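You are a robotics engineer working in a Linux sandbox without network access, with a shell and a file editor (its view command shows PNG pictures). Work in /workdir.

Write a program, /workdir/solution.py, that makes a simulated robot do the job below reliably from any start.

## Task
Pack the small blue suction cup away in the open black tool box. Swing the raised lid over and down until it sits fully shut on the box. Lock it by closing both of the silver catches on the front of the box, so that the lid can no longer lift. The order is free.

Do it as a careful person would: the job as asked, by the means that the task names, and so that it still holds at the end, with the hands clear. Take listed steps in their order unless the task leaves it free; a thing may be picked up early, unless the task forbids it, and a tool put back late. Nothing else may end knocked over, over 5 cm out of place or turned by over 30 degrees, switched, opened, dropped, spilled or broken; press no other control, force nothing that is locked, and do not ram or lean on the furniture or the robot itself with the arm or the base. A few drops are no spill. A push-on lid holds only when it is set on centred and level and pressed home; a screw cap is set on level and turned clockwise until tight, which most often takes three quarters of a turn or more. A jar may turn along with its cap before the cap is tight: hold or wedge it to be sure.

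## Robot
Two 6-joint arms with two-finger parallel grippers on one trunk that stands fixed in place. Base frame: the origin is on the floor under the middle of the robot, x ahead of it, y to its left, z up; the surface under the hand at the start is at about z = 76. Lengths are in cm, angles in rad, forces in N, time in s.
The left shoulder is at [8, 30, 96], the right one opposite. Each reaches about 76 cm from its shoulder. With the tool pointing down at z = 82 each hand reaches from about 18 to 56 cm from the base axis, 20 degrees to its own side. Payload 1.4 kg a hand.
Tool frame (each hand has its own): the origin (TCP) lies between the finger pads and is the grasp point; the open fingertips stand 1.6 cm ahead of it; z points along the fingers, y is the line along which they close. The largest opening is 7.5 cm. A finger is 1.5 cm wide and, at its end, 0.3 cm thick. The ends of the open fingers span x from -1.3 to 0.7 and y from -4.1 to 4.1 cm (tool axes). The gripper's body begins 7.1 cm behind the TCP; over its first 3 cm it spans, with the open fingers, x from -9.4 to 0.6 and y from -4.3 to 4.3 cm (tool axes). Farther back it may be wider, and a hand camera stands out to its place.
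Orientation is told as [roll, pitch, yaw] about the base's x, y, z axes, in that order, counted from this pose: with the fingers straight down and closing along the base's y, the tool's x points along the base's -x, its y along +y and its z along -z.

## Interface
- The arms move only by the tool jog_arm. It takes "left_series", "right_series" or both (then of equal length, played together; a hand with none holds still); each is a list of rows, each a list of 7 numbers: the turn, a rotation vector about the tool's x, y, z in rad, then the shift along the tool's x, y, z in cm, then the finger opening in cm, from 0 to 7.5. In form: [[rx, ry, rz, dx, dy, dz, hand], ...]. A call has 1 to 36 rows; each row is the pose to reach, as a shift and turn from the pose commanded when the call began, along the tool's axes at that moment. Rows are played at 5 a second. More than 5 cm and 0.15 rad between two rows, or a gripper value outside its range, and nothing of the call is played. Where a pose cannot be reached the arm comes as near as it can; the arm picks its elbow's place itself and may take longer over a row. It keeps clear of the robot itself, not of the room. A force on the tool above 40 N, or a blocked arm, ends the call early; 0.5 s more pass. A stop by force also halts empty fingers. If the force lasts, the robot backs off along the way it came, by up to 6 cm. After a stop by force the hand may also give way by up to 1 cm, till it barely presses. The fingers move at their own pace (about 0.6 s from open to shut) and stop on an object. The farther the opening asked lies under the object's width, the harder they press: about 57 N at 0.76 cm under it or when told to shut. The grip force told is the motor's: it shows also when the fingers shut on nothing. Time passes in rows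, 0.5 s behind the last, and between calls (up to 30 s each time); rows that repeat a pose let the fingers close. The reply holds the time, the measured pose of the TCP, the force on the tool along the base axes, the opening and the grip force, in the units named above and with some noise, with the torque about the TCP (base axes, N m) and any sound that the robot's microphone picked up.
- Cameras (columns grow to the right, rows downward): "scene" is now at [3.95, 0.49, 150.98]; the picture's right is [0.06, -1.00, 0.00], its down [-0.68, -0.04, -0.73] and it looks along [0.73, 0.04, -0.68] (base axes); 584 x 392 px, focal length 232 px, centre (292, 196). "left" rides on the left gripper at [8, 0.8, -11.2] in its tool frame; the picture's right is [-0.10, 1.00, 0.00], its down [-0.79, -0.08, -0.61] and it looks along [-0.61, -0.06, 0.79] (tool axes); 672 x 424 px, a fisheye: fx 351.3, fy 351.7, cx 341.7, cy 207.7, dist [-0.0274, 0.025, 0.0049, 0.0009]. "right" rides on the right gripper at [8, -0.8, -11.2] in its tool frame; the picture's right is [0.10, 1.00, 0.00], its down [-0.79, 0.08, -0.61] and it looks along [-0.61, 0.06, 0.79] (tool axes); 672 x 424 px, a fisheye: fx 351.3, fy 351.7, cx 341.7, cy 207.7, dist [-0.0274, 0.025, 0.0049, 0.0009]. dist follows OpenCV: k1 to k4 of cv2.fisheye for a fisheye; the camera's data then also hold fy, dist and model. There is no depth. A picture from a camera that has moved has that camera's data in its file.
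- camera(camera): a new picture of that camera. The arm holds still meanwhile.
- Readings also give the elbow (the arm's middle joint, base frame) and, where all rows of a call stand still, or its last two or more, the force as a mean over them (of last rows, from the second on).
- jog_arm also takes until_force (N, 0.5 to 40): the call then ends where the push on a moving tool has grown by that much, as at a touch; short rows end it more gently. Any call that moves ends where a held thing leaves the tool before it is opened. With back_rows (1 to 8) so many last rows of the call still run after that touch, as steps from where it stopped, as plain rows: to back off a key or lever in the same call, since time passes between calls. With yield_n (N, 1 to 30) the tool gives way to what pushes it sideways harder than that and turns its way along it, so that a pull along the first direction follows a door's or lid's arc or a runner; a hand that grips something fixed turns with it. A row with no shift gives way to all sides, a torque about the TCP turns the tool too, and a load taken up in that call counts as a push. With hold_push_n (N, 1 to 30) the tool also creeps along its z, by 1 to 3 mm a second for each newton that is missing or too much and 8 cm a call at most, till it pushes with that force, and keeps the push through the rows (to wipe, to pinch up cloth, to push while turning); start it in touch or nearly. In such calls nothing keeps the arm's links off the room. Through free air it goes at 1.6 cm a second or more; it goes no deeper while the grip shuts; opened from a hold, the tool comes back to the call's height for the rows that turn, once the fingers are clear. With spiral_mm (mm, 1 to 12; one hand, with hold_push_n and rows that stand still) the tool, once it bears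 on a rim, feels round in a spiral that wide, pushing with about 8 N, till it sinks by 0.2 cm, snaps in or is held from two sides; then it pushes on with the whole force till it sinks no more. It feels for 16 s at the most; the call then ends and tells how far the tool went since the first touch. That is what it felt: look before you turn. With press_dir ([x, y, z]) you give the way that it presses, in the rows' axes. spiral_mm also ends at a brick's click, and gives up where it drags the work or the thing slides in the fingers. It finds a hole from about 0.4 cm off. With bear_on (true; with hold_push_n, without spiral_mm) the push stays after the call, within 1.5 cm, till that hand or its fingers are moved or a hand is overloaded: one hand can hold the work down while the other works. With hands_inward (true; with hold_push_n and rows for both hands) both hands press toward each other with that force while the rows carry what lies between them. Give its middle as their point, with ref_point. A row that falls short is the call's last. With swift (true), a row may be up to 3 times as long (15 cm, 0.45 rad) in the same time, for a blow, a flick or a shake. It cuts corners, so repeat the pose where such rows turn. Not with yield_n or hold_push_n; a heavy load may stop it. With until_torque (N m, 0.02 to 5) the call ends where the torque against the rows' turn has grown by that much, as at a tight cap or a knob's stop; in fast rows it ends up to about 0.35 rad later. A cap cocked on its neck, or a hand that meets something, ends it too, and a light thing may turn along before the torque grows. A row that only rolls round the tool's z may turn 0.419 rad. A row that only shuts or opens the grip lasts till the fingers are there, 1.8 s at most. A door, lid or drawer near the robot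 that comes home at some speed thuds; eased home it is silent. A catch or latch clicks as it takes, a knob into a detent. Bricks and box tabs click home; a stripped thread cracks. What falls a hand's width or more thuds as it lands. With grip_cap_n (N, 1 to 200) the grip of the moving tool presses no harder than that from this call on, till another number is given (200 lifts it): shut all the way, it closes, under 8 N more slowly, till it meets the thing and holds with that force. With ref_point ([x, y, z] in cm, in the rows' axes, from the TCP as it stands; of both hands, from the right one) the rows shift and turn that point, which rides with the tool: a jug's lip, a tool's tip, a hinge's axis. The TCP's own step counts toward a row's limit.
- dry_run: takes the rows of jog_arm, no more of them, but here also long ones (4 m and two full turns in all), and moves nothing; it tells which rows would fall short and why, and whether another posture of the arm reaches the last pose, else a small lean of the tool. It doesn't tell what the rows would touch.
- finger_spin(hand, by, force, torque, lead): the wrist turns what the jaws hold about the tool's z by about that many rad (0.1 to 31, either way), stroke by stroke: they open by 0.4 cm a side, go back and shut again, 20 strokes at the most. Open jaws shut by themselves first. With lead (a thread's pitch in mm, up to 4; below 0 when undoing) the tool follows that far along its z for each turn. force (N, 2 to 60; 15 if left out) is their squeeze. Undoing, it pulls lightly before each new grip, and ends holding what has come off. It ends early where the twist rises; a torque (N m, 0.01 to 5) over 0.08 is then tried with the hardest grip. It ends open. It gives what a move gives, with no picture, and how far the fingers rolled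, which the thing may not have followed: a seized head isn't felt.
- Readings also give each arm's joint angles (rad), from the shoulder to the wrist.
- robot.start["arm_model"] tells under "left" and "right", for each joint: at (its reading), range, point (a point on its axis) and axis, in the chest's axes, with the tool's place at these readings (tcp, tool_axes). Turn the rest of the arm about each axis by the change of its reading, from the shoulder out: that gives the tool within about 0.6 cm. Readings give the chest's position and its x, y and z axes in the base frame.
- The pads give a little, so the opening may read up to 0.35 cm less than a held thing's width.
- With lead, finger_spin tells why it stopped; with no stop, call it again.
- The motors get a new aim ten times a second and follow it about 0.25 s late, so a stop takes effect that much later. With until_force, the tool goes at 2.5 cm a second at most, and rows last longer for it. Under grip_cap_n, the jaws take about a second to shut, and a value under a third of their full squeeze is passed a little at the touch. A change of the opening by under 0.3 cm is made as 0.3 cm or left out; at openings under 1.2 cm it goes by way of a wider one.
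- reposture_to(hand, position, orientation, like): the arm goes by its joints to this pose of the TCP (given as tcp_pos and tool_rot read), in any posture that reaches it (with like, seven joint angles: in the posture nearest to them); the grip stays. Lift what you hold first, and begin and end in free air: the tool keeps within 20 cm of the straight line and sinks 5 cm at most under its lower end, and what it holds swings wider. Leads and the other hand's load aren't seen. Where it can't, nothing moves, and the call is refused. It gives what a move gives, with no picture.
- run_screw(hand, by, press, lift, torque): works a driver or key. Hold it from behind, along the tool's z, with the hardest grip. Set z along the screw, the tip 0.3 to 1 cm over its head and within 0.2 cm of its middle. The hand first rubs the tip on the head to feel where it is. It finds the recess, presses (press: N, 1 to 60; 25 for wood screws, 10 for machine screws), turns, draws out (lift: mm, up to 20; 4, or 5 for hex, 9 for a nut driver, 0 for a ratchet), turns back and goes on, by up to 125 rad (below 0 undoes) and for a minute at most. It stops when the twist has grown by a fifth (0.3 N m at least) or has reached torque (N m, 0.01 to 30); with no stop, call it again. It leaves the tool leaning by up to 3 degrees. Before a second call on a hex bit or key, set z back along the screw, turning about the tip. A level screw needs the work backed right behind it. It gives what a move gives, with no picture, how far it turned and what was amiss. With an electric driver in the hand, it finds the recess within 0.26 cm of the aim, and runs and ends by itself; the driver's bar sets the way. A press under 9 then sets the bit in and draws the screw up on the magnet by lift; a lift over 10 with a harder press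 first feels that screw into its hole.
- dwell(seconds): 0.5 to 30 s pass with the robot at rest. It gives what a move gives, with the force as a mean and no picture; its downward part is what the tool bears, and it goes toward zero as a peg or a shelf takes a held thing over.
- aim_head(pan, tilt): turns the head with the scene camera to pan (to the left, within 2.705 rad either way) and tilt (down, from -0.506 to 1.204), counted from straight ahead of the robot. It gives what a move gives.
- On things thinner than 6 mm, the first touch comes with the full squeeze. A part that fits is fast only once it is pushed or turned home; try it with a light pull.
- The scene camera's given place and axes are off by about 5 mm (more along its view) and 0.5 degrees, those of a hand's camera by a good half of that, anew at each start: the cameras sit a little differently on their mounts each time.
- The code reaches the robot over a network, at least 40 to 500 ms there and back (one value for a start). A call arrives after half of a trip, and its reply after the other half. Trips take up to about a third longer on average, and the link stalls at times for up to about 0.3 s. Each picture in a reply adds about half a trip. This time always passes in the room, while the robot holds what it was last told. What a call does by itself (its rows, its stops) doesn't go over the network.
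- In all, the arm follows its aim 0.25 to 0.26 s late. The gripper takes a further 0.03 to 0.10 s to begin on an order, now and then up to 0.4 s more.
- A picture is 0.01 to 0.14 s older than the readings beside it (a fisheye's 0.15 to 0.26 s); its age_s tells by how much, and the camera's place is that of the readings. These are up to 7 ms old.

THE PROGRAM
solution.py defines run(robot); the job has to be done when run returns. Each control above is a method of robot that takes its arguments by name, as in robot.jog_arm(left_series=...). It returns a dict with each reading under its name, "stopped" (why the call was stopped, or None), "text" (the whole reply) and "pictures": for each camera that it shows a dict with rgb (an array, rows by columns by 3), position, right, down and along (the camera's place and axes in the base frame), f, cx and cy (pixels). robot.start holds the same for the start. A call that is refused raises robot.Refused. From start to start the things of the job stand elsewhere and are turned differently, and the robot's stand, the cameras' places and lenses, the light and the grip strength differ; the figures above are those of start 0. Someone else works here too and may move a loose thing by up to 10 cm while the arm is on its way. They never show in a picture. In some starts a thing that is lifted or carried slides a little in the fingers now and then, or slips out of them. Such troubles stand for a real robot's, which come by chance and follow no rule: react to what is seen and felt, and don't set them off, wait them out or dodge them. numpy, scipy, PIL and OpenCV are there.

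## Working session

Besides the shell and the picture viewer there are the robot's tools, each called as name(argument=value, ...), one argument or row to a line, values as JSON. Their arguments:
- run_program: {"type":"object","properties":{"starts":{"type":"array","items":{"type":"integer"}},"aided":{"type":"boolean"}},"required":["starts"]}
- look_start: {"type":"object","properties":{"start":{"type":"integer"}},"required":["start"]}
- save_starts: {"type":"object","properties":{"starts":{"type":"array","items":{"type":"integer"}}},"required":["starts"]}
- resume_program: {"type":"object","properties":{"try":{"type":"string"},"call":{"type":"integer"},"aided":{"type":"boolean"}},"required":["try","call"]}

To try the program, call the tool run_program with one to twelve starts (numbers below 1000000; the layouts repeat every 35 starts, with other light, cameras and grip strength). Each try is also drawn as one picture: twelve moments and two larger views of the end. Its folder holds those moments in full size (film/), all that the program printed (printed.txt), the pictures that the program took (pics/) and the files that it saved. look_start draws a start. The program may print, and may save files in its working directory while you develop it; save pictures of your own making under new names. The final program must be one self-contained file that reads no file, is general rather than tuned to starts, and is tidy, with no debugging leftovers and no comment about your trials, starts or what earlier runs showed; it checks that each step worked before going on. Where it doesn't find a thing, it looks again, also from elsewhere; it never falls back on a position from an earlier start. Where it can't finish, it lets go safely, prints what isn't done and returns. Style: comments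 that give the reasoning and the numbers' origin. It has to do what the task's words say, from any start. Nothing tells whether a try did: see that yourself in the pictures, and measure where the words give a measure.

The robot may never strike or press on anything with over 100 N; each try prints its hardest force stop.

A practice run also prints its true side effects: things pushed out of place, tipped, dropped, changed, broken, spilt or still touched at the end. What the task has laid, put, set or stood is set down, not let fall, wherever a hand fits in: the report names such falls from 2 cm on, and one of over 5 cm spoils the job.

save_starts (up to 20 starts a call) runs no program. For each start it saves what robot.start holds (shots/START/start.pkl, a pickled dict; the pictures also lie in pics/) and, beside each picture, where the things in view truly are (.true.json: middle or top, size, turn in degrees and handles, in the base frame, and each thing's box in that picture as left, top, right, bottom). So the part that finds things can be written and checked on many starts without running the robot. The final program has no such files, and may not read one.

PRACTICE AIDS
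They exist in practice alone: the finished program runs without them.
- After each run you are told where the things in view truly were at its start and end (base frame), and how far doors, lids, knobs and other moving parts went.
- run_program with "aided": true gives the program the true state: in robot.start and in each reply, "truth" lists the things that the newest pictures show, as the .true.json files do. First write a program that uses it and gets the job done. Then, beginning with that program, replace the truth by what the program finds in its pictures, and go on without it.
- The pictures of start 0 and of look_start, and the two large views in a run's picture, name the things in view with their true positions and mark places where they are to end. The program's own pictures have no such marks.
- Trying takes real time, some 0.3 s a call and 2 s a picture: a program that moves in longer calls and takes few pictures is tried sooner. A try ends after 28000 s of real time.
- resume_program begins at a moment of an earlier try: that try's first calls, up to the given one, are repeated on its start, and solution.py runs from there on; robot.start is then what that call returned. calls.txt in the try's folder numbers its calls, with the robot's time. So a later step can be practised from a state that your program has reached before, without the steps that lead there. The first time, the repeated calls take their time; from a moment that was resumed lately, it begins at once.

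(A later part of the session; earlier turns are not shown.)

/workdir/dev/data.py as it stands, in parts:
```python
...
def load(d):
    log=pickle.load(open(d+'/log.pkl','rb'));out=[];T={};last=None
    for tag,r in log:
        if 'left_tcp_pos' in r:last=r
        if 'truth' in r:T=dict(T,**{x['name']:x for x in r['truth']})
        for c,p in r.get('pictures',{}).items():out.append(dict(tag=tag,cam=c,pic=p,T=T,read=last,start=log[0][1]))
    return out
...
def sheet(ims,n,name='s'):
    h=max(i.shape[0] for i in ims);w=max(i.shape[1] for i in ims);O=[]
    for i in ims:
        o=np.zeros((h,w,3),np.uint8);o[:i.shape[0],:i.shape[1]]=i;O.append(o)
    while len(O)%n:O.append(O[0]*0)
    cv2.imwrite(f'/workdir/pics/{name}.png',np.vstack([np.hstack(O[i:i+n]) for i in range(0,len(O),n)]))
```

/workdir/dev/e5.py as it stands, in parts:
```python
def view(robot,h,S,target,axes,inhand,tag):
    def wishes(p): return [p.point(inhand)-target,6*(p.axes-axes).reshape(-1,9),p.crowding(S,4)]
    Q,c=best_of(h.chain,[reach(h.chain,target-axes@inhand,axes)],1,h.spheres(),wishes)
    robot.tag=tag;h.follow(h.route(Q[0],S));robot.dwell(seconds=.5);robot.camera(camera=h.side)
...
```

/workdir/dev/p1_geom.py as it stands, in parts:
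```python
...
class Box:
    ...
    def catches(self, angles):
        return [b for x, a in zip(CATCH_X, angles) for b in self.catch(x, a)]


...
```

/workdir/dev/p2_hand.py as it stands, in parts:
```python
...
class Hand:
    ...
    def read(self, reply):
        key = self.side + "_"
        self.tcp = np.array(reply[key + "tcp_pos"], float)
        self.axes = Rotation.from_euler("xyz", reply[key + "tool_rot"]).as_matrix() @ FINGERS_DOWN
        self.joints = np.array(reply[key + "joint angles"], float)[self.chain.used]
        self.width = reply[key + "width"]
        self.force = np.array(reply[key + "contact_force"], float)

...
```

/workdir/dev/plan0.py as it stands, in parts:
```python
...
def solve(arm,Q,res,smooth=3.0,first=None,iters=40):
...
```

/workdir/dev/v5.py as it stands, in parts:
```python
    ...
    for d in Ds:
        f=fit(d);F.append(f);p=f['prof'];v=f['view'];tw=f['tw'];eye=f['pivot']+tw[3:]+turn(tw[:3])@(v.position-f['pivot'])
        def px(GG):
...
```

```bash
cd /workdir/dev; cat > s1_geom.py <<'E'
"""Pack the suction cup into the tool box, ease the lid shut and lock both catches.

The left hand packs the cup, carries the lid's weight on its way down and
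closes the catches. The right hand tips the lid over and then holds the box.
The scene camera finds the box. The left hand's camera measures that arm's
error against the box and guides the fingers to the cup and the catches.

Lengths are in cm. Joint angles are in rad, all other angles in degrees.
"""
import copy

import cv2
import numpy as np
from scipy.spatial.transform import Rotation

# ---------------------------------------------------------------------------
# Geometry
# ---------------------------------------------------------------------------

# From the robot's data sheet.
TABLE = 76.0
OPEN = 7.5
TIP = np.array([0.0, 0.0, 1.6])
FINGERS_DOWN = np.diag([-1.0, 1.0, -1.0])
UP = np.array([0.0, 0.0, 1.0])

# The tool box, measured in camera pictures. Its frame stands on the table
# under its middle: x along the hinge, y toward the catches, z up.
HALF_LENGTH, HALF_WIDTH, RIM, FLOOR = 19.9, 10.1, 12.3, 0.6
CORNER = 1.4
HINGE = np.array([0.0, -10.6, 12.4])
LID_BACK, LID_REACH, LID_DEPTH = 0.35, 20.65, 5.55
LID_OPEN = 105.0
CATCH_X, CATCH_Y, CATCH_Z = (-11.2, 11.2), 11.1, 9.9
FLAP_LENGTH, FLAP_HALF = 5.1, 1.95
CATCH_OPEN = 100.0

# The suction cup, measured likewise: (height, radius) at both ends of a part.
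DISC, STEM, KNOB = ((0.1, 1.9), (0.7, 0.5)), ((0.7, 0.45), (3.4, 0.45)), ((3.4, 1.05), (4.2, 1.05))


class Trouble(Exception):
    """A step could not be done; the text says why."""


def turn(vector):
    return Rotation.from_rotvec(np.asarray(vector, float)).as_matrix()


def turn_of(matrix):
    return Rotation.from_matrix(matrix).as_rotvec()


def about_x(degrees):
    return turn(np.radians(degrees)[..., None] * [1.0, 0.0, 0.0])


def about_z(degrees):
    return turn(np.radians(degrees) * UP)


def unit(v):
    v = np.asarray(v, float)
    return v / np.linalg.norm(v, axis=-1, keepdims=True)


def tool_axes(heading, tilt, roll=0.0):
    """The tool tilted from straight down toward a heading, then rolled about its fingers."""
    return about_z(heading) @ turn([0, -np.radians(tilt), 0]) @ FINGERS_DOWN @ about_z(roll)


def block(centre, axes, half):
    """An obstacle. Centre and axes may hold one entry for each knot of a path."""
    return np.asarray(centre, float), np.asarray(axes, float), np.asarray(half, float)


class Box:
    """Where the tool box stands, and its parts as obstacles."""

    def __init__(self, x, y, yaw):
        self.origin, self.yaw, self.axes = np.array([x, y, TABLE]), yaw, about_z(yaw)

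    def at(self, point):
        return self.origin + np.asarray(point, float) @ self.axes.T

    def local(self, point):
        return (np.asarray(point, float) - self.origin) @ self.axes

    def apart(self, other):
        """How far the ends of the box lie from those of another estimate."""
        ends = [[-HALF_LENGTH, 0, 0], [HALF_LENGTH, 0, 0]]
        return np.linalg.norm(self.at(ends) - other.at(ends), axis=1).max()

    def holds(self, point):
        x, y, z = self.local(point)
        return abs(x) < HALF_LENGTH and abs(y) < HALF_WIDTH and z < RIM

    def lid_axes(self, angle):
        return self.axes @ about_x(angle)

    def on_lid(self, angle, point):
        """A point of the lid: y runs from the hinge to the front, z from its rim to its top."""
        return self.at(HINGE) + self.lid_axes(angle) @ np.asarray(point, float)

    def flap_axes(self, angle):
        return self.axes @ about_x(-np.asarray(angle, float))

    def on_flap(self, which, angle, point):
        """A point of a catch's flap: z runs from its pivot to its end, y out of its outer face."""
        return self.at([CATCH_X[which], CATCH_Y, CATCH_Z]) + self.flap_axes(angle) @ np.asarray(point, float)

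    def body(self):
        return [block(self.at([0, 0, RIM / 2]), self.axes, [HALF_LENGTH, HALF_WIDTH, RIM / 2])]

    def walls(self):
        z = RIM / 2
        return ([block(self.at([0, s * (HALF_WIDTH - 0.2), z]), self.axes, [HALF_LENGTH, 0.2, z]) for s in (-1, 1)]
                + [block(self.at([s * (HALF_LENGTH - 0.2), 0, z]), self.axes, [0.2, HALF_WIDTH, z]) for s in (-1, 1)])

    def lid(self, angle):
        """The lid's shell and the carrying handle on top of it."""
        half, axes = np.array([HALF_LENGTH, LID_REACH / 2, LID_DEPTH / 2]), self.lid_axes(angle)
        return [block(self.on_lid(angle, half * [0, 1, 1]), axes, half),
                block(self.on_lid(angle, [0, LID_REACH / 2, LID_DEPTH + 1.2]), axes, [8.5, 1.2, 1.2])]

    def flap(self, which, angle):
        return [block(self.on_flap(which, angle, [0, 0, FLAP_LENGTH / 2]), self.flap_axes(angle),
                      [FLAP_HALF, 0.4, FLAP_LENGTH / 2])]

    def flaps(self, angles):
        return self.flap(0, angles[0]) + self.flap(1, angles[1])


class Cup:
    """The suction cup: standing on its disc (heading None), or lying with its knob toward a heading."""

    def __init__(self, knob, heading=None):
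        self.knob, self.heading = np.asarray(knob, float), heading
        # Lying, it rests on the rims of disc and knob, so its axis slopes down by 13 degrees.
        self.axis = UP if heading is None else about_z(heading) @ [0.974, 0.0, -0.225]
        self.knob_height = 3.8 if heading is None else 1.1
        self.base = self.knob - 3.8 * self.axis

    def spheres(self):
        return np.array([[*(self.base + h * self.axis), r] for h, r in ((1.2, 1.9), (3.5, 1.2))])

    def solids(self):
        return [block(self.base + 2.1 * self.axis, np.eye(3), [2.1] * 3)]


TABLE_TOP = [block([100, 0, TABLE - 20], np.eye(3), [75, 150, 20])]
# The robot's own mounting plate and head pole, and a low keep-out zone over
# each far side of the table, where other people's things lie.
ROOM = [block([-5, 0, 87], np.eye(3), [17, 44, 5]),
        block([-3, 0, 125], np.eye(3), [6, 6, 35]),
        block([95, 70, TABLE], np.eye(3), [30, 33, 7]),
        block([80, -75, TABLE], np.eye(3), [33, 34, 11])]


E
cat > s2_plan.py <<'E'
# ---------------------------------------------------------------------------
# Arm model and path planning
# ---------------------------------------------------------------------------

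def hand_spheres(opening):
    """Spheres (x, y, z, radius in tool axes) that fill the gripper, after its data sheet and pictures."""
    finger = np.array([(-0.1, 0.15, 1.1, 0.5), (-0.3, 0.2, 0.0, 0.7), (-0.7, 0.3, -1.6, 1.0),
                       (-0.6, 0.6, -3.3, 1.2), (-2.3, 0.3, -3.6, 1.1), (-0.7, 1.3, -5.4, 1.4),
                       (-3.2, 0.9, -5.5, 1.4), (-5.6, 0.5, -6.0, 1.2), (-8.3, 0.4, -6.6, 1.1)])
    finger[:, 1] += opening / 2
    rail = [(x, y, -8.0, 1.5) for x in (-0.9, -4.4, -7.9) for y in (-3.0, 0.0, 3.0)]
    wrist = [(-7.6, 0, -10.2, 2.0), (-4.4, 0, -11.5, 3.1), (-4.4, 0, -16.0, 3.3)]
    camera = [(0.5, 0, -11.5, 1.3), (3.0, 0, -11.8, 1.3), (5.5, 0, -12.0, 1.3), (8.5, 0, -11.8, 2.3)]
    return np.vstack([finger, finger * [1, -1, 1, 1], rail, wrist, camera])


class Chain:
    """An arm's kinematics, with an estimate of how far the real arm is off its readings."""

    def __init__(self, start, side):
        model = start["arm_model"][side]
        chest, axes = np.array(start["chest position"]), np.array(start["chest axes"])
        self.used = [i for i, axis in enumerate(model["axis"]) if np.any(axis)]
        self.at = np.array(model["at"])[self.used]
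        self.points = np.array(model["point"])[self.used] @ axes + chest
        self.cross = [np.cross(np.eye(3), a) for a in unit(np.array(model["axis"])[self.used] @ axes)]
        self.tcp = np.array(model["tcp"]) @ axes + chest
        self.tool = Rotation.from_matrix((np.array(model["tool_axes"]) @ axes).T).as_matrix()
        # Stay off the joints' ends, and off the stretched elbow and the folded
        # wrist, where the robot could pick another posture than the planned one.
        self.low, self.high = (np.array(model["range"])[self.used] + [0.1, -0.1]).T
        self.low[2], self.low[4], self.high[4] = 0.55, 0.35, np.pi - 0.35
        # Six joint offsets and a shift. Their spread makes up the stated
        # 2 to 6 degrees, most of it in the soft wrist.
        self.error = np.zeros(9)
        self.doubt = np.diag([0.015, 0.02, 0.025, 0.04, 0.04, 0.04, 0.5, 0.5, 0.3]) ** 2

    def as_read(self, joints):
        """TCP, tool axes and joint centres for rows of joint readings."""
        axes, shift, points = np.tile(np.eye(3), (len(joints), 1, 1)), np.zeros((len(joints), 3)), []
        for i, (point, k) in enumerate(zip(self.points, self.cross)):
            points.append(axes @ point + shift)
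            angle = (joints[:, i] - self.at[i])[:, None, None]
            axes = axes @ (np.eye(3) + np.sin(angle) * k + (1 - np.cos(angle)) * (k @ k))
            shift = points[-1] - axes @ point
        return axes @ self.tcp + shift, axes @ self.tool, np.stack(points, 1)

    def real(self, joints):
        tcp, axes, points = self.as_read(joints + self.error[:6])
        return tcp + self.error[6:], axes, points + self.error[6:]

    def error_map(self, joints):
        """How the error terms turn (rad) and shift the tool in this posture."""
        tcp, axes, _ = self.as_read(joints + np.vstack([np.zeros(6), 1e-4 * np.eye(6)]))
        by_joint = np.c_[turn_of(axes[1:] @ axes[0].T), tcp[1:] - tcp[0]].T / 1e-4
        return np.c_[by_joint, np.eye(6)[:, 3:]]

    def learn(self, joints, twist):
        """Kalman step on a measured twist of the tool, which is good to 0.6 degrees and 1.5 mm."""
        slopes = self.error_map(joints)
        spread = slopes @ self.doubt @ slopes.T + np.diag([0.01] * 3 + [0.15] * 3) ** 2
        gain = self.doubt @ slopes.T @ np.linalg.inv(spread)
        self.error += gain @ twist
        # The error changes with posture and load, so it is never known for good.
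        self.doubt += np.diag([0.004] * 6 + [0.6] * 3) ** 2 - gain @ slopes @ self.doubt


class Poses:
    """Real poses of an arm for rows of joint angles; knot tells each row's place in its path."""

    def __init__(self, chain, joints, spheres, knot=None):
        self.joints = np.atleast_2d(joints)
        self.knot = np.arange(len(self.joints)) if knot is None else knot
        self.tcp, self.axes, self.links = chain.real(self.joints)
        self.x, self.y, self.z = self.axes.transpose(2, 0, 1)
        share = np.linspace(0, 1, 6)[None, :, None]
        forearm = [self.links[:, 2:3] * (1 - share) + self.links[:, 3:4] * share, self.links[:, 4:5]]
        hand = self.tcp[:, None] + spheres[:, :3] @ self.axes.transpose(0, 2, 1)
        self.centres = np.concatenate([hand] + forearm, 1)
        self.radii = np.r_[spheres[:, 3], [4.0] * 7]
        self.behind = np.r_[np.linalg.norm((spheres[:, :3] - TIP) * [1, 0, 1], axis=1), [30.0] * 7]

    def point(self, offset):
        return self.tcp + self.axes @ np.asarray(offset, float)

    def gaps(self, solids):
        """Each sphere's distance from the nearest of the solids."""
        nearest = np.inf
        for centre, axes, half in solids:
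            if centre.ndim == 2:
                centre, axes = centre[self.knot][:, None], axes[self.knot]
            d = np.abs((self.centres - centre) @ axes) - half
            nearest = np.minimum(nearest, np.linalg.norm(np.maximum(d, 0), axis=-1) + np.minimum(d.max(-1), 0))
        return nearest - self.radii

    def crowding(self, solids, margin=3.0, at_tip=None):
        """Penalties for coming nearer than the margin, steep within the arm's own error of 1.2 cm.

        With at_tip the margin tapers to that value at the fingertips, for work in touch.
        """
        wanted = margin if at_tip is None else np.minimum(margin, at_tip + 0.3 * self.behind)
        gaps = self.gaps(solids)
        return np.c_[0.4 * np.maximum(0, wanted - gaps), 1.5 * np.maximum(0, np.minimum(wanted, 1.2) - gaps)]


def optimise(chain, guess, spheres, wishes, smooth=3.0, begin=None, rounds=40):
    """Levenberg-Marquardt over a joint path: least squares of wishes(poses) and of the steps between knots."""
    path = np.array(guess, float)
    count = len(path)
    knots = np.arange(count)
    steps = smooth * np.kron(np.diff(np.eye(count + 1), axis=0)[int(begin is None):, 1:], np.eye(6))
    anchor = np.zeros(len(steps))
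    if begin is not None:
        anchor[:6] = smooth * begin

    def residuals(joints, knot):
        beyond = joints - np.clip(joints, chain.low, chain.high)
        return np.column_stack(wishes(Poses(chain, joints, spheres, knot)) + [40 * beyond])

    def cost_of(joints):
        return (residuals(joints, knots) ** 2).sum() + ((steps @ joints.ravel() - anchor) ** 2).sum()

    nudges = np.vstack([np.zeros(6), 1e-4 * np.eye(6)])
    cost, damping = cost_of(path), 10.0
    for _ in range(rounds):
        r = residuals((path[:, None] + nudges).reshape(-1, 6), np.repeat(knots, 7)).reshape(count, 7, -1)
        slopes = (r[:, 1:] - r[:, :1]) / 1e-4
        normal = steps.T @ steps
        for k in knots:
            normal[6 * k:6 * k + 6, 6 * k:6 * k + 6] += slopes[k] @ slopes[k].T
        gradient = steps.T @ (steps @ path.ravel() - anchor) + np.einsum("kim,km->ki", slopes, r[:, 0]).ravel()
        for _ in range(8):
            trial = path - np.linalg.solve(normal + damping * np.eye(6 * count), gradient).reshape(count, 6)
            gain = cost - cost_of(trial)
            if gain > 0:
                break
            damping *= 5
        else:
            break
        path, cost, damping = trial, cost - gain, max(damping / 4, 0.02)
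        if gain < 2e-3:
            break
    return path, cost


def reach(chain, tcp, axes, guess=None):
    """Joint angles that come as near as they can to a pose, obstacles aside."""
    def wishes(p):
        return [p.tcp - tcp, 10 * (p.axes - axes).reshape(-1, 9)]
    return optimise(chain, [chain.at if guess is None else guess], np.zeros((0, 4)), wishes, rounds=25)[0][0]


def best_path(chain, seeds, count, spheres, wishes, smooth=3.0):
    """The cheapest of the paths that grow from some seed postures, with its cost."""
    return min((optimise(chain, np.tile(seed, (count, 1)), spheres, wishes, smooth) for seed in seeds),
               key=lambda result: result[1])


def subdivided(path, pace):
    return np.vstack([np.linspace(a, b, 2 + int(np.abs(b - a).max() / pace))[1:] for a, b in zip(path, path[1:])])


def route(chain, begin, goal, spheres, solids):
    """A path through free air, or None. Random detours get the optimiser round the box and its lid."""
    count = int(np.clip(np.abs(goal - begin).max() / 0.07, 8, 22))
    share = np.linspace(0, 1, count + 1)[1:, None]
    detours = np.random.default_rng(0).normal(size=(150, 1, 6)) * np.linspace(0, 0.7, 150)[:, None, None]
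    guesses = np.clip(begin + (goal - begin) * share + detours * np.sin(np.pi * share), chain.low, chain.high)
    crowding = Poses(chain, guesses.reshape(-1, 6), spheres).crowding(solids).reshape(len(guesses), -1)
    order = np.argsort((crowding ** 2).sum(1) + 40 * (detours ** 2).sum((1, 2)))

    def wishes(p):
        return [p.crowding(solids, 3.5), 100 * (p.knot == count - 1)[:, None] * (p.joints - goal)]

    # A path cannot keep more distance than its two ends have.
    at_ends = Poses(chain, [begin, goal], spheres).gaps(solids).min()
    best, best_gap = None, min(0.5, at_ends - 0.5)
    for guess in guesses[order[:5]]:
        path = optimise(chain, guess, spheres, wishes, 12.0, begin)[0]
        path[-1] = goal
        gap = Poses(chain, subdivided(np.vstack([begin, path]), 0.03), spheres).gaps(solids).min()
        if gap > best_gap:
            best, best_gap = path, gap
        if gap > min(1.8, at_ends - 0.2):
            break
    return best


E
cat > s3_see.py <<'E'
# ---------------------------------------------------------------------------
# Vision
# ---------------------------------------------------------------------------

class Sight:
    """A picture with its camera. blind marks the pixels that the robot itself covers."""

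    def __init__(self, picture):
        self.rgb = np.asarray(picture["rgb"])
        self.position = np.array(picture["position"], float)
        self.axes = Rotation.from_matrix(np.array([picture[k] for k in ("right", "down", "along")]).T).as_matrix()
        self.focal = np.array([picture["f"], picture.get("fy", picture["f"])])
        self.centre = np.array([picture["cx"], picture["cy"]])
        self.dist = picture["dist"] if picture.get("model") == "fisheye" else None
        # In logarithms, contrasts and colours hardly depend on the light's strength.
        self.log = cv2.GaussianBlur(np.log(self.rgb.astype(np.float32) + 10), (0, 0), 0.7)
        self.blind = np.zeros(self.rgb.shape[:2], np.uint8)

    def moved(self, twist, pivot):
        """The same picture, with the camera turned (rad) about a pivot and shifted."""
        other, rotation = copy.copy(self), turn(twist[:3])
        other.position, other.axes = pivot + twist[3:] + rotation @ (self.position - pivot), rotation @ self.axes
        return other

    def bent(self, angle):
        return angle * (1 + sum(k * angle ** (2 * i + 2) for i, k in enumerate(self.dist)))

    def pixels(self, points):
        local = (np.asarray(points, float) - self.position) @ self.axes
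        if self.dist is None:
            return self.centre + self.focal * local[..., :2] / np.maximum(local[..., 2:], 1.0)
        off = np.linalg.norm(local[..., :2], axis=-1, keepdims=True) + 1e-9
        return self.centre + self.focal * local[..., :2] / off * self.bent(np.arctan2(off, local[..., 2:]))

    def at_height(self, pixels, z):
        """Where the rays through some pixels meet a level plane."""
        flat = (np.asarray(pixels, float) - self.centre) / self.focal
        off = np.linalg.norm(flat, axis=-1, keepdims=True) + 1e-9
        table = np.linspace(0, 1.5, 300)
        angle = np.arctan(off) if self.dist is None else np.interp(off, self.bent(table), table)
        rays = np.concatenate([flat / off * np.sin(angle), np.cos(angle)], -1) @ self.axes.T
        return self.position + rays * (z - self.position[2]) / np.minimum(rays[..., 2:], -1e-6)

    def hides(self, points, solids, shrink=0.5):
        """Which points lie behind a solid. The solids shrink, so that their own edges stay in view."""
        hidden = np.zeros(len(points), bool)
        for centre, axes, half in solids:
            half = np.maximum(half - shrink, 0.02)
            eye, ray = (self.position - centre) @ axes, (points - self.position) @ axes + 1e-9
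            planes = np.stack([(-half - eye) / ray, (half - eye) / ray])
            enter, leave = planes.min(0).max(1), planes.max(0).min(1)
            hidden |= (enter < leave) & (enter < 0.98) & (leave > 0)
        return hidden

    def cover_arm(self, poses):
        """Blank out an arm as the scene camera sees it, with 1 cm to spare for its error."""
        upper_arm = np.linspace(poses.links[0, 1], poses.links[0, 2], 7)
        for centre, radius in zip(np.vstack([poses.centres[0], upper_arm]), np.r_[poses.radii, [4.5] * 7]):
            depth = (centre - self.position) @ self.axes[:, 2]
            if depth > 5:
                cv2.circle(self.blind, tuple(map(int, self.pixels(centre))),
                           int(self.focal[0] * (radius + 1) / depth), 1, -1)

    def cover_fingers(self, tcp, axes, opening):
        """Blank out the two wedge-shaped fingers and their rail as the hand's camera sees them."""
        finger = np.array([(0.6, 0, 1.6), (-0.7, 0, 1.6), (0.6, 0.3, 1.6), (-0.7, 0.3, 1.6), (0.5, 0, -6.5),
                           (0.5, 2.4, -5), (0.5, 2.4, -6.5), (-9.4, 0, -5.5), (-9.4, 1, -5.5)]) + [0, opening / 2, 0]
        rail = np.array([(x, y, z) for x in (-9.4, 0.6) for y in (-4.3, 0, 4.3) for z in (-6.5, -10)])
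        for part in (finger, finger * [1, -1, 1], rail):
            points = ((part[:, None] + part[None]) / 2).reshape(-1, 3)
            cv2.fillConvexPoly(self.blind, cv2.convexHull(self.pixels(tcp + points @ axes.T).astype(np.int32)), 1)
        self.blind = cv2.dilate(self.blind, np.ones((15, 15), np.uint8))


class Outline:
    """Sample points along the edges of the tool box, for given angles of its lid and catches."""

    def __init__(self, box, lid, catches):
        rows = []

        def edge(place, a, b, outward, tone, radius=0.0, part=-1):
            # tone: the inside is darker (-1), brighter (1) or either (0). A rounded edge is given by its axis.
            start, end = place(a), place(b)
            count = max(3, int(np.linalg.norm(end - start) / (0.5 if tone > 0 else 1.5)))
            traits = np.r_[unit(end - start), unit(place(np.add(a, outward)) - start), tone, radius, part]
            rows.append(np.c_[np.linspace(start, end, 2 * count + 1)[1::2], np.tile(traits, (count, 1))])

        def on_lid(point):
            return box.on_lid(lid, point)

        x, y, z = HALF_LENGTH - CORNER, HALF_WIDTH - CORNER, LID_DEPTH - CORNER
        ys = {-1: LID_BACK + CORNER, 1: LID_REACH - CORNER}
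        raised = lid > 20
        for s in (-1, 1):
            edge(box.at, [-x, s * HALF_WIDTH, RIM], [x, s * HALF_WIDTH, RIM], [0, s, 1], 0)
            edge(box.at, [s * HALF_LENGTH, -y, RIM], [s * HALF_LENGTH, y, RIM], [s, 0, 1], 0)
            # The foot is drawn in a little.
            edge(box.at, [-x, s * 10.0, 0.2], [x, s * 10.0, 0.2], [0, s, -1], -1)
            edge(box.at, [s * 19.55, -y, 0.2], [s * 19.55, y, 0.2], [s, 0, -1], -1)
            edge(on_lid, [-x, ys[s], z], [x, ys[s], z], [0, s, 1], -1, CORNER, LID)
            edge(on_lid, [s * x, ys[-1], z], [s * x, ys[1], z], [s, 0, 1], -1, CORNER, LID)
            if raised:
                edge(on_lid, [-x, ys[s] + s * CORNER, 0.2], [x, ys[s] + s * CORNER, 0.2], [0, s, -1], 0, 0, LID)
                edge(on_lid, [s * HALF_LENGTH, ys[-1], 0.2], [s * HALF_LENGTH, ys[1], 0.2], [s, 0, -1], 0, 0, LID)
            for t in (-1, 1):
                edge(box.at, [s * x, t * y, 1.5], [s * x, t * y, RIM], [s, t, 0], -1, CORNER)
                edge(on_lid, [s * x, ys[t], 0], [s * x, ys[t], z], [s, t, 0], -1, CORNER, LID)
        # Each catch has three silver plates: a keeper on the lid, a base on the box and the flap.
        for which, (x, angle) in enumerate(zip(CATCH_X, catches)):
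            def on_flap(point):
                return box.on_flap(which, angle, point)

            for s in (-1, 1):
                edge(on_lid, [x + s * 2.05, 21.45, -0.5], [x + s * 2.05, 21.45, 2.3], [s, 0, 0], 1, 0, LID)
                edge(box.at, [x + s * 2.3, 10.95, 9.6], [x + s * 2.3, 10.95, 12.65], [s, 0, 0], 1)
                edge(on_flap, [s * FLAP_HALF, 0, 0], [s * FLAP_HALF, 0, FLAP_LENGTH], [s, 0, 0], 1, 0, which)
            edge(on_lid, [x - 2.05, 21.45, 2.3], [x + 2.05, 21.45, 2.3], [0, 0, 1], 1, 0, LID)
            edge(on_flap, [-FLAP_HALF, 0, FLAP_LENGTH], [FLAP_HALF, 0, FLAP_LENGTH], [0, 0, 1], 1, 0, which)
            if raised:
                edge(on_lid, [x - 2.05, 21.45, -0.5], [x + 2.05, 21.45, -0.5], [0, 0, -1], 1, 0, LID)
                edge(box.at, [x - 2.3, 10.95, 12.65], [x + 2.3, 10.95, 12.65], [0, 0, 1], 1)
        self.rows = np.vstack(rows)
        self.solids = ((box.walls() if raised else box.body()) + box.lid(lid)[:1]
                       + [(centre, axes, half + [0.4, 0, 0.4]) for centre, axes, half in box.flaps(catches)])

    def seen(self, sight):
        """The samples in view: their points, pixels, outward normals in the picture, tones and parts."""
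        points, along, outward, (tone, radius, part) = *np.split(self.rows[:, :9], 3, 1), self.rows[:, 9:].T
        side = unit(np.cross(along, points - sight.position))
        lean = (side * outward).sum(1)
        side *= np.where(lean < 0, -1, 1)[:, None]
        points = points + side * radius[:, None]
        pixels = sight.pixels(points)
        # A rounded edge shows only as a silhouette, within its own quarter circle.
        ok = ((radius == 0) | (np.abs(lean) > 0.7)) & ~sight.hides(points, self.solids)
        ok &= (pixels > 3).all(1) & (pixels < np.subtract(sight.rgb.shape[1::-1], 4)).all(1)
        points, pixels = points[ok], pixels[ok]
        normals = unit(sight.pixels(points + 0.05 * along[ok]) - pixels + 1e-9)[:, ::-1] * [1, -1]
        normals *= np.where(((sight.pixels(points + 0.05 * side[ok]) - pixels) * normals).sum(1) < 0, -1, 1)[:, None]
        return points, pixels, normals, tone[ok], part[ok]


LID = 2             # the lid's part number in an Outline; the flaps are 0 and 1
FAIR_EDGE = 0.4     # the strength credited where the robot hides an edge: neither for nor against a fit


def edge_strength(step):
    """From 0 to 1. A step of 12 % in brightness, a few times the cameras' grain, counts half."""
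    return step ** 2 / (step ** 2 + 0.12 ** 2)


def edges_across(sight, pixels, normals, tone, span):
    """For each sample, the edges found within span pixels along its normal, and where the picture is blind."""
    offsets = np.arange(-span - 1, span + 2.0)[None, :, None, None] * normals[:, None, None]
    beside = np.array([-1.5, 0, 1.5])[None, None, :, None] * (normals[:, ::-1] * [1, -1])[:, None, None]
    grid = (pixels[:, None, None] + offsets + beside).astype(np.float32).reshape(len(pixels), -1, 2)
    colour = cv2.remap(sight.log, grid, None, cv2.INTER_LINEAR, borderMode=cv2.BORDER_REPLICATE)
    colour = colour.reshape(len(pixels), -1, 3, 3).mean(2)
    blind = cv2.remap(sight.blind, grid, None, cv2.INTER_NEAREST, borderValue=1)
    blind = blind.reshape(len(pixels), -1, 3).any(2)[:, 1:-1]
    change = colour[:, :-2] - colour[:, 2:]
    # Silver mirrors its surroundings, so an edge of the wrong tone still counts a little.
    step = np.sqrt((change ** 2).mean(2)) * np.where(tone[:, None] * change.mean(2) < 0, 0.3, 1)
    peak = (step >= np.roll(step, 1, 1)) & (step >= np.roll(step, -1, 1))
    return edge_strength(step) * (peak & ~blind), blind


def agreement(sight, outline, part=None, any_tone=False):
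    """How well each uncovered sample of an outline, or of one part of it, lies on an edge (0 to 1)."""
    _, pixels, normals, tone, parts = outline.seen(sight)
    chosen = np.ones(len(parts), bool) if part is None else parts == part
    if not chosen.any():
        return np.zeros(0)
    strength, blind = edges_across(sight, pixels[chosen], normals[chosen], tone[chosen] * (not any_tone), 5)
    return (strength * np.exp(-0.5 * (np.arange(-5, 6) / 2.0) ** 2)).max(1)[~blind[:, 5]]


def fit_outline(sight, outline, pivot, doubt, spans):
    """The twist of the camera about a pivot that lays the outline on the picture's edges.

    doubt is the twist's prior covariance. The search draws twists, keeps the
    best and draws again round them, over ever shorter spans of pixels.
    """
    random, twist, spread, prior = np.random.default_rng(0), np.zeros(6), doubt, np.linalg.inv(doubt)
    for span in spans:
        now = sight.moved(twist, pivot)
        points, pixels, normals, tone, _ = outline.seen(now)
        if len(points) < 20:
            break
        slopes = np.stack([((now.moved(nudge, pivot + twist[3:]).pixels(points) - pixels) * normals).sum(1)
                           for nudge in 1e-3 * np.eye(6)]) / 1e-3
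        strength, blind = edges_across(now, pixels, normals, tone, span)
        # Reward nearness to an edge, on a grid of third pixels for the fine rounds.
        fine = 3 if span <= 6 else 1
        apart = np.arange(-span * fine, span * fine + 1)[:, None] / fine - np.arange(-span, span + 1)
        nearness = np.exp(-0.5 * (apart / max(1.3, span / 10)) ** 2).astype(np.float32)
        reward = (strength.astype(np.float32)[:, None] * nearness).max(2)
        reward = np.maximum(reward, FAIR_EDGE * np.repeat(blind, fine, 1)[:, :reward.shape[1]])
        reward = np.pad(reward, ((0, 0), (1, 1)), constant_values=FAIR_EDGE / 2)
        centre = np.zeros(6)
        for _ in range(7):
            tries = np.vstack([centre, random.multivariate_normal(centre, spread, 2500)])
            column = np.clip(np.rint((tries @ slopes + span) * fine + 1), 0, reward.shape[1] - 1).astype(int)
            score = reward[np.arange(len(points)), column].sum(1) - ((tries + twist) @ prior * (tries + twist)).sum(1)
            best = tries[np.argsort(-score)[:60]]
            centre, spread = best[:20].mean(0), 1.2 * np.cov(best.T) + 0.2 * spread
        twist, spread = twist + centre, 2 * spread + 0.01 * doubt
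    return twist


def fit_box(sight, guess, lid, catches):
    """Refine a box in the scene camera's picture: the box, the sight that matches it, and the agreement."""
    # Nine unknowns: the camera's stated error (0.5 degrees, 5 mm, more along
    # its view) and the box's own place. Together they make the one twist seen.
    lever = np.cross(np.eye(3), guess.origin - sight.position)
    slopes = np.zeros((6, 9))
    slopes[:3, :3], slopes[3:, :3], slopes[3:, 3:6] = np.eye(3), lever.T, sight.axes
    slopes[3, 6] = slopes[4, 7] = slopes[2, 8] = -1
    prior = np.diag([0.006] * 3 + [0.35, 0.35, 0.6] + [2.0, 2.0, 0.08]) ** 2
    doubt = slopes @ prior @ slopes.T
    outline = Outline(guess, lid, catches)
    twist = fit_outline(sight, outline, guess.origin, doubt, (10, 6, 4))
    unknowns = prior @ slopes.T @ np.linalg.solve(doubt, twist)
    box = Box(*(guess.origin[:2] + unknowns[6:8]), guess.yaw + np.degrees(unknowns[8]))
    matched = sight.moved(slopes[:, :6] @ unknowns[:6], guess.origin)
    return box, matched, agreement(matched, Outline(box, lid, catches))


def search_box(sight, lid, catches):
    """Guesses of the box's place, best first: all the table within reach, turned up to 30 degrees."""
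    grey = sight.log.mean(2)
    gx, gy = (cv2.Sobel(grey, cv2.CV_32F, *order) / 4 for order in ((1, 0), (0, 1)))
    ways = np.linspace(0, 2 * np.pi, 12, endpoint=False)
    rising = np.stack([edge_strength(np.maximum(gx * np.cos(w) + gy * np.sin(w), 0) * 0.7) for w in ways])
    maps = np.concatenate([rising, np.maximum(rising, np.roll(rising, 6, 0))])
    # Clutter has edges everywhere and every way: count only what stands out from its surroundings.
    maps = np.stack([cv2.GaussianBlur(m, (0, 0), 1.2) - cv2.GaussianBlur(m, (0, 0), 6) for m in maps])
    maps = np.pad(maps * (sight.blind == 0), ((0, 0), (1, 1), (1, 1)))
    found = []
    # The grid is laid out in patches, within which the box looks much the same.
    shifts = np.stack(np.meshgrid(np.arange(-11.0, 12), np.arange(-10.0, 10), [0.0]), -1).reshape(-1, 1, 3)
    for x, y, yaw in np.stack(np.meshgrid([46, 69], [-25, -5, 15], np.arange(-30, 31, 3)), -1).reshape(-1, 3):
        points, _, normals, tone, _ = (a[::2] for a in Outline(Box(x, y, yaw), lid, catches).seen(sight))
        way = np.rint(np.arctan2(normals[:, 1], normals[:, 0]) / ways[1] + 6 * (tone > 0)).astype(int) % 12
        u, v = np.clip(np.rint(sight.pixels(points + shifts)) + 1, 0, np.subtract(maps.shape[:0:-1], 1)).astype(int).T
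        score = maps[(way + 12 * (tone == 0))[:, None], v, u].sum(0)
        found.append((score.max(), Box(*([x, y] + shifts[score.argmax(), 0, :2]), yaw)))
    guesses = []
    for _, box in sorted(found, key=lambda entry: -entry[0]):
        if all(box.apart(other) > 3 for other in guesses):
            guesses.append(box)
    return guesses[:3]


def find_cup(sight, box, solids):
    """The suction cup in a picture, or None. solids are the things that may hide a part of it."""
    # Blue against red, after taking out the colour cast that the room's greys show.
    blue = sight.log[..., 2] - sight.log[..., 0]
    green = sight.log[..., 1] - (sight.log[..., 2] + sight.log[..., 0]) / 2
    grey = (np.abs(blue) < 0.35) & (np.abs(green) < 0.15) & (sight.rgb.max(2) < 245)
    if grey.any():
        blue, green = blue - np.median(blue[grey]), green - np.median(green[grey])
    # The knob is deep blue, with none of the green that turquoise things have.
    count, labels, stats, centres = cv2.connectedComponentsWithStats(((blue > 0.3) & (green < 0.1)).astype(np.uint8))
    best, best_match = None, 0.45
    for label in 1 + np.argsort(-stats[1:count, cv2.CC_STAT_AREA])[:30]:
        patch = labels == label
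        depth = np.percentile(blue[patch], 90)
        rows, columns = np.nonzero(patch & (blue > 0.7 * depth))
        pixel = [columns.mean(), rows.mean()]
        place = sight.at_height(pixel, TABLE + 3)
        distance = np.linalg.norm(place - sight.position)
        knob_area = np.pi * (KNOB[0][1] * sight.focal[0] / distance) ** 2
        in_reach = 20 < place[0] < 85 and -HALF_WIDTH - 2 < box.local(place)[1] and place[1] < 60
        if depth > 0.4 and in_reach and 0.2 < len(rows) / knob_area < 4:
            cup, match = fit_cup(sight, blue / depth, pixel, distance, solids)
            if match > best_match:
                best, best_match = cup, match
    return best


def fit_cup(sight, blue, pixel, distance, solids):
    """Fit the cup's silhouette, standing or lying, to the blue round a pixel: the cup and its match (up to 1)."""
    # A window of 14 cm round the knob, always drawn at 12 pixels a cm.
    size, zoom = 168, 12 * distance / sight.focal[0]
    corner = np.asarray(pixel) - size / 2 / zoom
    grid = (corner + np.stack(np.meshgrid(np.arange(size), np.arange(size)), -1) / zoom).astype(np.float32)
    blue = cv2.remap(blue.astype(np.float32), grid, None, cv2.INTER_LINEAR)
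    covered = cv2.remap(sight.blind, grid, None, cv2.INTER_NEAREST, borderValue=1) > 0
    covered |= sight.hides(sight.at_height(grid.reshape(-1, 2), TABLE + 1), solids, -0.2).reshape(size, size)
    # With the knob's blue as 1, the disc has about 0.3 and the wood and the box 0 or less.
    deep = np.clip((blue - 0.5) / 0.15, -1, 1)
    pale = np.minimum(np.clip((blue - 0.08) / 0.08, -1, 1), np.clip((0.85 - blue) / 0.3, 0, 1))
    deep, pale = (np.where(covered, np.maximum(m, 0), m) for m in (deep, pale))
    ring = np.linspace(0, 2 * np.pi, 16, endpoint=False)[:, None]

    def score(cup):
        first = unit(np.cross(cup.axis, [0.3, 0.1, 0.6]))
        circle = np.cos(ring) * first + np.sin(ring) * np.cross(cup.axis, first)
        canvas = np.zeros((size, size), np.uint8)
        parts = [(DISC, 1), (STEM, 2), (KNOB, 2)]
        for part, value in parts if cup.axis @ (sight.position - cup.knob) > 0 else parts[::-1]:
            points = np.vstack([cup.base + height * cup.axis + radius * circle for height, radius in part])
            hull = cv2.convexHull(((sight.pixels(points) - corner) * zoom * 16).astype(np.int32))
            cv2.fillConvexPoly(canvas, hull, value, shift=4)
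        total = pale[canvas == 1].sum() + deep[canvas == 2].sum()
        # The size tells the distance in a near picture; in a far one the table's height (good to 6 mm) does.
        off_table = (cup.knob[2] - TABLE - cup.knob_height) / 0.6
        return total / max(zoom, 1) ** 2 / 20 - off_table ** 2, total / max(((canvas > 0) & ~covered).sum(), 500)

    def refined(cup):
        ray = unit(cup.knob - sight.position)
        moves = [([1, 0, 0], 0), ([0, 1, 0], 0), (2 * ray, 0)] + [([0, 0, 0], 20)] * (cup.heading is not None)
        value = score(cup)
        for step in np.repeat([0.5, 0.25, 0.12, 0.06], 3):
            for (shift, spin), sign in ((move, sign) for move in moves for sign in (step, -step)):
                heading = None if cup.heading is None else cup.heading + sign * spin
                other = Cup(cup.knob + sign * np.asarray(shift), heading)
                other_value = score(other)
                if other_value > value:
                    cup, value = other, other_value
        return value, cup

    lying = max((Cup(sight.at_height(pixel, TABLE + 1.3), heading) for heading in range(0, 360, 20)), key=score)
    standing = Cup(sight.at_height(pixel, TABLE + 3.6))
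    (_, match), cup = max(refined(standing), refined(lying), key=lambda entry: entry[0])
    return cup, match


E
cat > t5.py <<'E'
for f in('s1_geom','s2_plan','s3_see'):exec(open(f+'.py').read())
import json,pickle,time,sys
np.set_printoptions(suppress=True,linewidth=200,precision=2)
E=[]
for s in range(35):
    st=pickle.load(open(f'../shots/{s}/start.pkl','rb'));T={x['name']:x for x in json.load(open(f'../shots/{s}/pics/000_scene.true.json'))['things']}
    a=np.array(T['tool box left catch']['pivot'])-T['tool box right catch']['pivot'];tb=Box(*T['tool box']['centre'][:2],np.degrees(np.arctan2(a[1],a[0])))
    v=Sight(st['pictures']['scene']);t=time.time()
    for h in('left','right'):
        ch=Chain(st,h);v.cover_arm(Poses(ch,ch.at,hand_spheres(7.5)))
    gs=search_box(v,105.,(100.,100.));t1=time.time()-t;fs=[fit_box(v,g,105.,(100.,100.)) for g in gs]
    b,m,ag=max(fs,key=lambda f:(f[2]-.4).sum());c=find_cup(m,b,b.walls()+b.flaps((100,100)))
    E.append([*(b.origin-tb.origin)[:2],b.yaw-tb.yaw])
    print(s,np.array([g.apart(tb) for g in gs]),np.array([f[2].mean() for f in fs]),len(ag),np.array(E[-1]),c and (c.knob-T['suction cup']['centre']-[0,0,1.7],c.heading),round(t1,1),round(time.time()-t,1))
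print(np.mean(E,0),np.std(E,0))
E
export OMP_NUM_THREADS=1; python3 t5.py | sed 's/array//g'
```

```text
0 [ 1.16  2.9  20.73] [0.76 0.75 0.36] 379 [0.85 0.29 0.12] (([ 2.38,  0.91, -2.71]), np.float64(20.0)) 1.2 1.7
1 [0.   6.   3.27] [0.82 0.82 0.79] 385 [-0.23  0.06  0.48] None 1.1 1.5
2 [0.94 3.75 5.65] [0.79 0.79 0.79] 368 [-0.91  1.1   0.37] (([ 0.3 ,  1.89, -2.7 ]), np.float64(20.0)) 1.2 1.6
3 [ 0.   22.    3.08] [0.76 0.38 0.76] 394 [-0.11 -0.2  -0.28] (([-0.1 , -0.04,  0.03]), None) 1.1 1.5
4 [ 0.95 20.71  2.32] [0.74 0.43 0.74] 405 [ 0.33  0.02 -0.03] (([ 1.68,  0.79, -2.7 ]), np.float64(30.200000000000003)) 1.1 1.5
5 [ 1.   21.38 20.11] [0.74 0.45 0.4 ] 369 [0.19 0.56 0.31] (([0.1 , 0.25, 0.02]), None) 1.1 1.5
6 [0.71 3.5  3.12] [0.77 0.76 0.77] 317 [ 0.32  0.25 -0.22] (([ 1.73,  0.93, -2.69]), np.float64(24.799999999999997)) 1.1 1.5
7 [ 1.    3.73 22.  ] [0.76 0.75 0.33] 374 [0.27 0.09 0.06] (([ 0.16, -0.03,  0.01]), None) 1.0 1.4
8 [ 1.15 23.12  6.11] [0.8  0.42 0.71] 406 [-0.18  0.11 -0.4 ] (([-0.35,  0.19, -0.01]), None) 1.0 1.4
9 [ 1.    8.   22.14] [0.71 0.5  0.43] 370 [ 0.49  0.1  -0.33] (([ 40.07, -25.17,  -0.03]), None) 1.1 1.5
10 [ 1.15 22.91 15.97] [0.79 0.43 0.41] 361 [0.8  0.52 0.07] (([ 40.57, -37.44,   0.05]), None) 1.1 1.7
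11 [ 1.03 22.37  3.33] [0.73 0.43 0.72] 407 [ 0.6   0.23 -0.08] (([ 39.24, -41.33,   0.05]), None) 1.1 1.6
12 [ 1.65 10.62 25.84] [0.7  0.42 0.37] 383 [ 1.2  -0.27  0.2 ] None 1.1 1.5
13 [ 1.    7.07 22.05] [0.7  0.51 0.41] 381 [0.41 0.64 0.05] (([0.28, 0.39, 0.02]), None) 1.1 1.5
14 [ 0.   22.    3.21] [0.74 0.46 0.72] 371 [ 0.36 -0.03 -0.06] (([ 32.31, -36.73,  -2.67]), np.float64(27.6)) 1.1 1.5
15 [ 1.23 23.03 22.19] [0.77 0.42 0.42] 375 [ 0.25  0.78 -0.12] (([0.23, 1.03, 0.01]), None) 1.1 1.4
16 [ 1.42 22.5   8.69] [0.8  0.47 0.62] 398 [ 1.06 -0.07  0.04] (([ 1.19, -0.15,  0.01]), None) 1.1 1.4
17 [ 0.71 23.21 24.33] [0.75 0.46 0.45] 383 [ 0.38 -0.06  0.11] (([ 0.32, -0.09,  0.03]), None) 1.1 1.4
18 [ 1.    3.73 20.35] [0.76 0.76 0.44] 388 [ 0.88 -0.38  0.33] (([ 0.77, -0.44,  0.01]), None) 1.1 1.5
19 [0.44 6.4  3.53] [0.79 0.54 0.75] 373 [-0.55 -0.4  -0.05] (([-0.5 , -0.49,  0.02]), None) 1.1 1.4
20 [1.   8.06 2.36] [0.78 0.55 0.78] 385 [0.39 0.34 0.49] (([ 1.6 ,  0.9 , -2.59]), np.float64(23.8)) 1.1 1.5
21 [ 0.   23.    3.27] [0.77 0.48 0.76] 366 [ 0.23  0.02 -0.58] (([ 48.23, -29.22,   0.05]), None) 1.0 1.4
22 [ 1.   22.    3.08] [0.75 0.36 0.74] 406 [ 0.62 -0.04 -0.04] None 1.0 1.3
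23 [ 1.    2.36 20.83] [0.79 0.79 0.48] 369 [0.   1.04 0.97] (([-0.44,  0.79,  0.  ]), None) 1.0 1.4
24 [ 0.47 22.09  5.11] [0.77 0.44 0.77] 407 [ 0.3   0.42 -0.34] (([0.44, 0.38, 0.02]), None) 1.1 1.6
25 [ 0.    6.65 20.55] [0.81 0.63 0.44] 381 [-0.49 -0.06 -0.11] (([-0.38, -0.06,  0.01]), None) 1.1 1.5
26 [ 0.97 20.87 21.83] [0.76 0.46 0.43] 389 [-0.14  0.19 -0.14] (([-0.27,  0.  ,  0.02]), None) 1.2 1.6
27 [ 1.12 21.52  3.13] [0.76 0.47 0.76] 389 [ 0.74  1.   -0.13] (([ 0.5,  1.1, -0. ]), None) 1.1 1.5
28 [ 2.36 21.26  4.26] [0.78 0.42 0.78] 397 [0.31 0.18 0.39] (([0.08, 0.05, 0.02]), None) 1.2 1.6
29 [1.   3.61 6.  ] [0.78 0.77 0.77] 393 [-0.25 -0.12 -0.21] (([ 1.32,  0.14, -2.7 ]), np.float64(7.4)) 1.2 1.7
30 [ 1.    4.18 22.05] [0.76 0.75 0.37] 395 [0.16 0.62 0.24] (([-0.23,  0.34,  0.01]), None) 1.1 1.6
31 [ 0.71  4.11 21.83] [0.78 0.74 0.37] 385 [ 0.44  0.13 -0.3 ] (([0.38, 0.24, 0.02]), None) 1.2 1.6
32 [ 0.58 23.81 22.64] [0.79 0.47 0.47] 402 [ 0.31  0.26 -0.01] (([ 36.48, -37.23,  -0.03]), None) 1.2 1.6
33 [ 1.23  3.31 19.98] [0.74 0.73 0.43] 390 [0.28 0.52 0.76] (([-0.21,  0.63,  0.01]), None) 1.1 1.5
34 [2.   9.   4.38] [0.74 0.53 0.72] 377 [ 1.15  0.4  -0.65] (([ 47.43, -31.08,  -0.03]), None) 1.2 1.6
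[0.3  0.24 0.03] [0.47 0.37 0.34]
```

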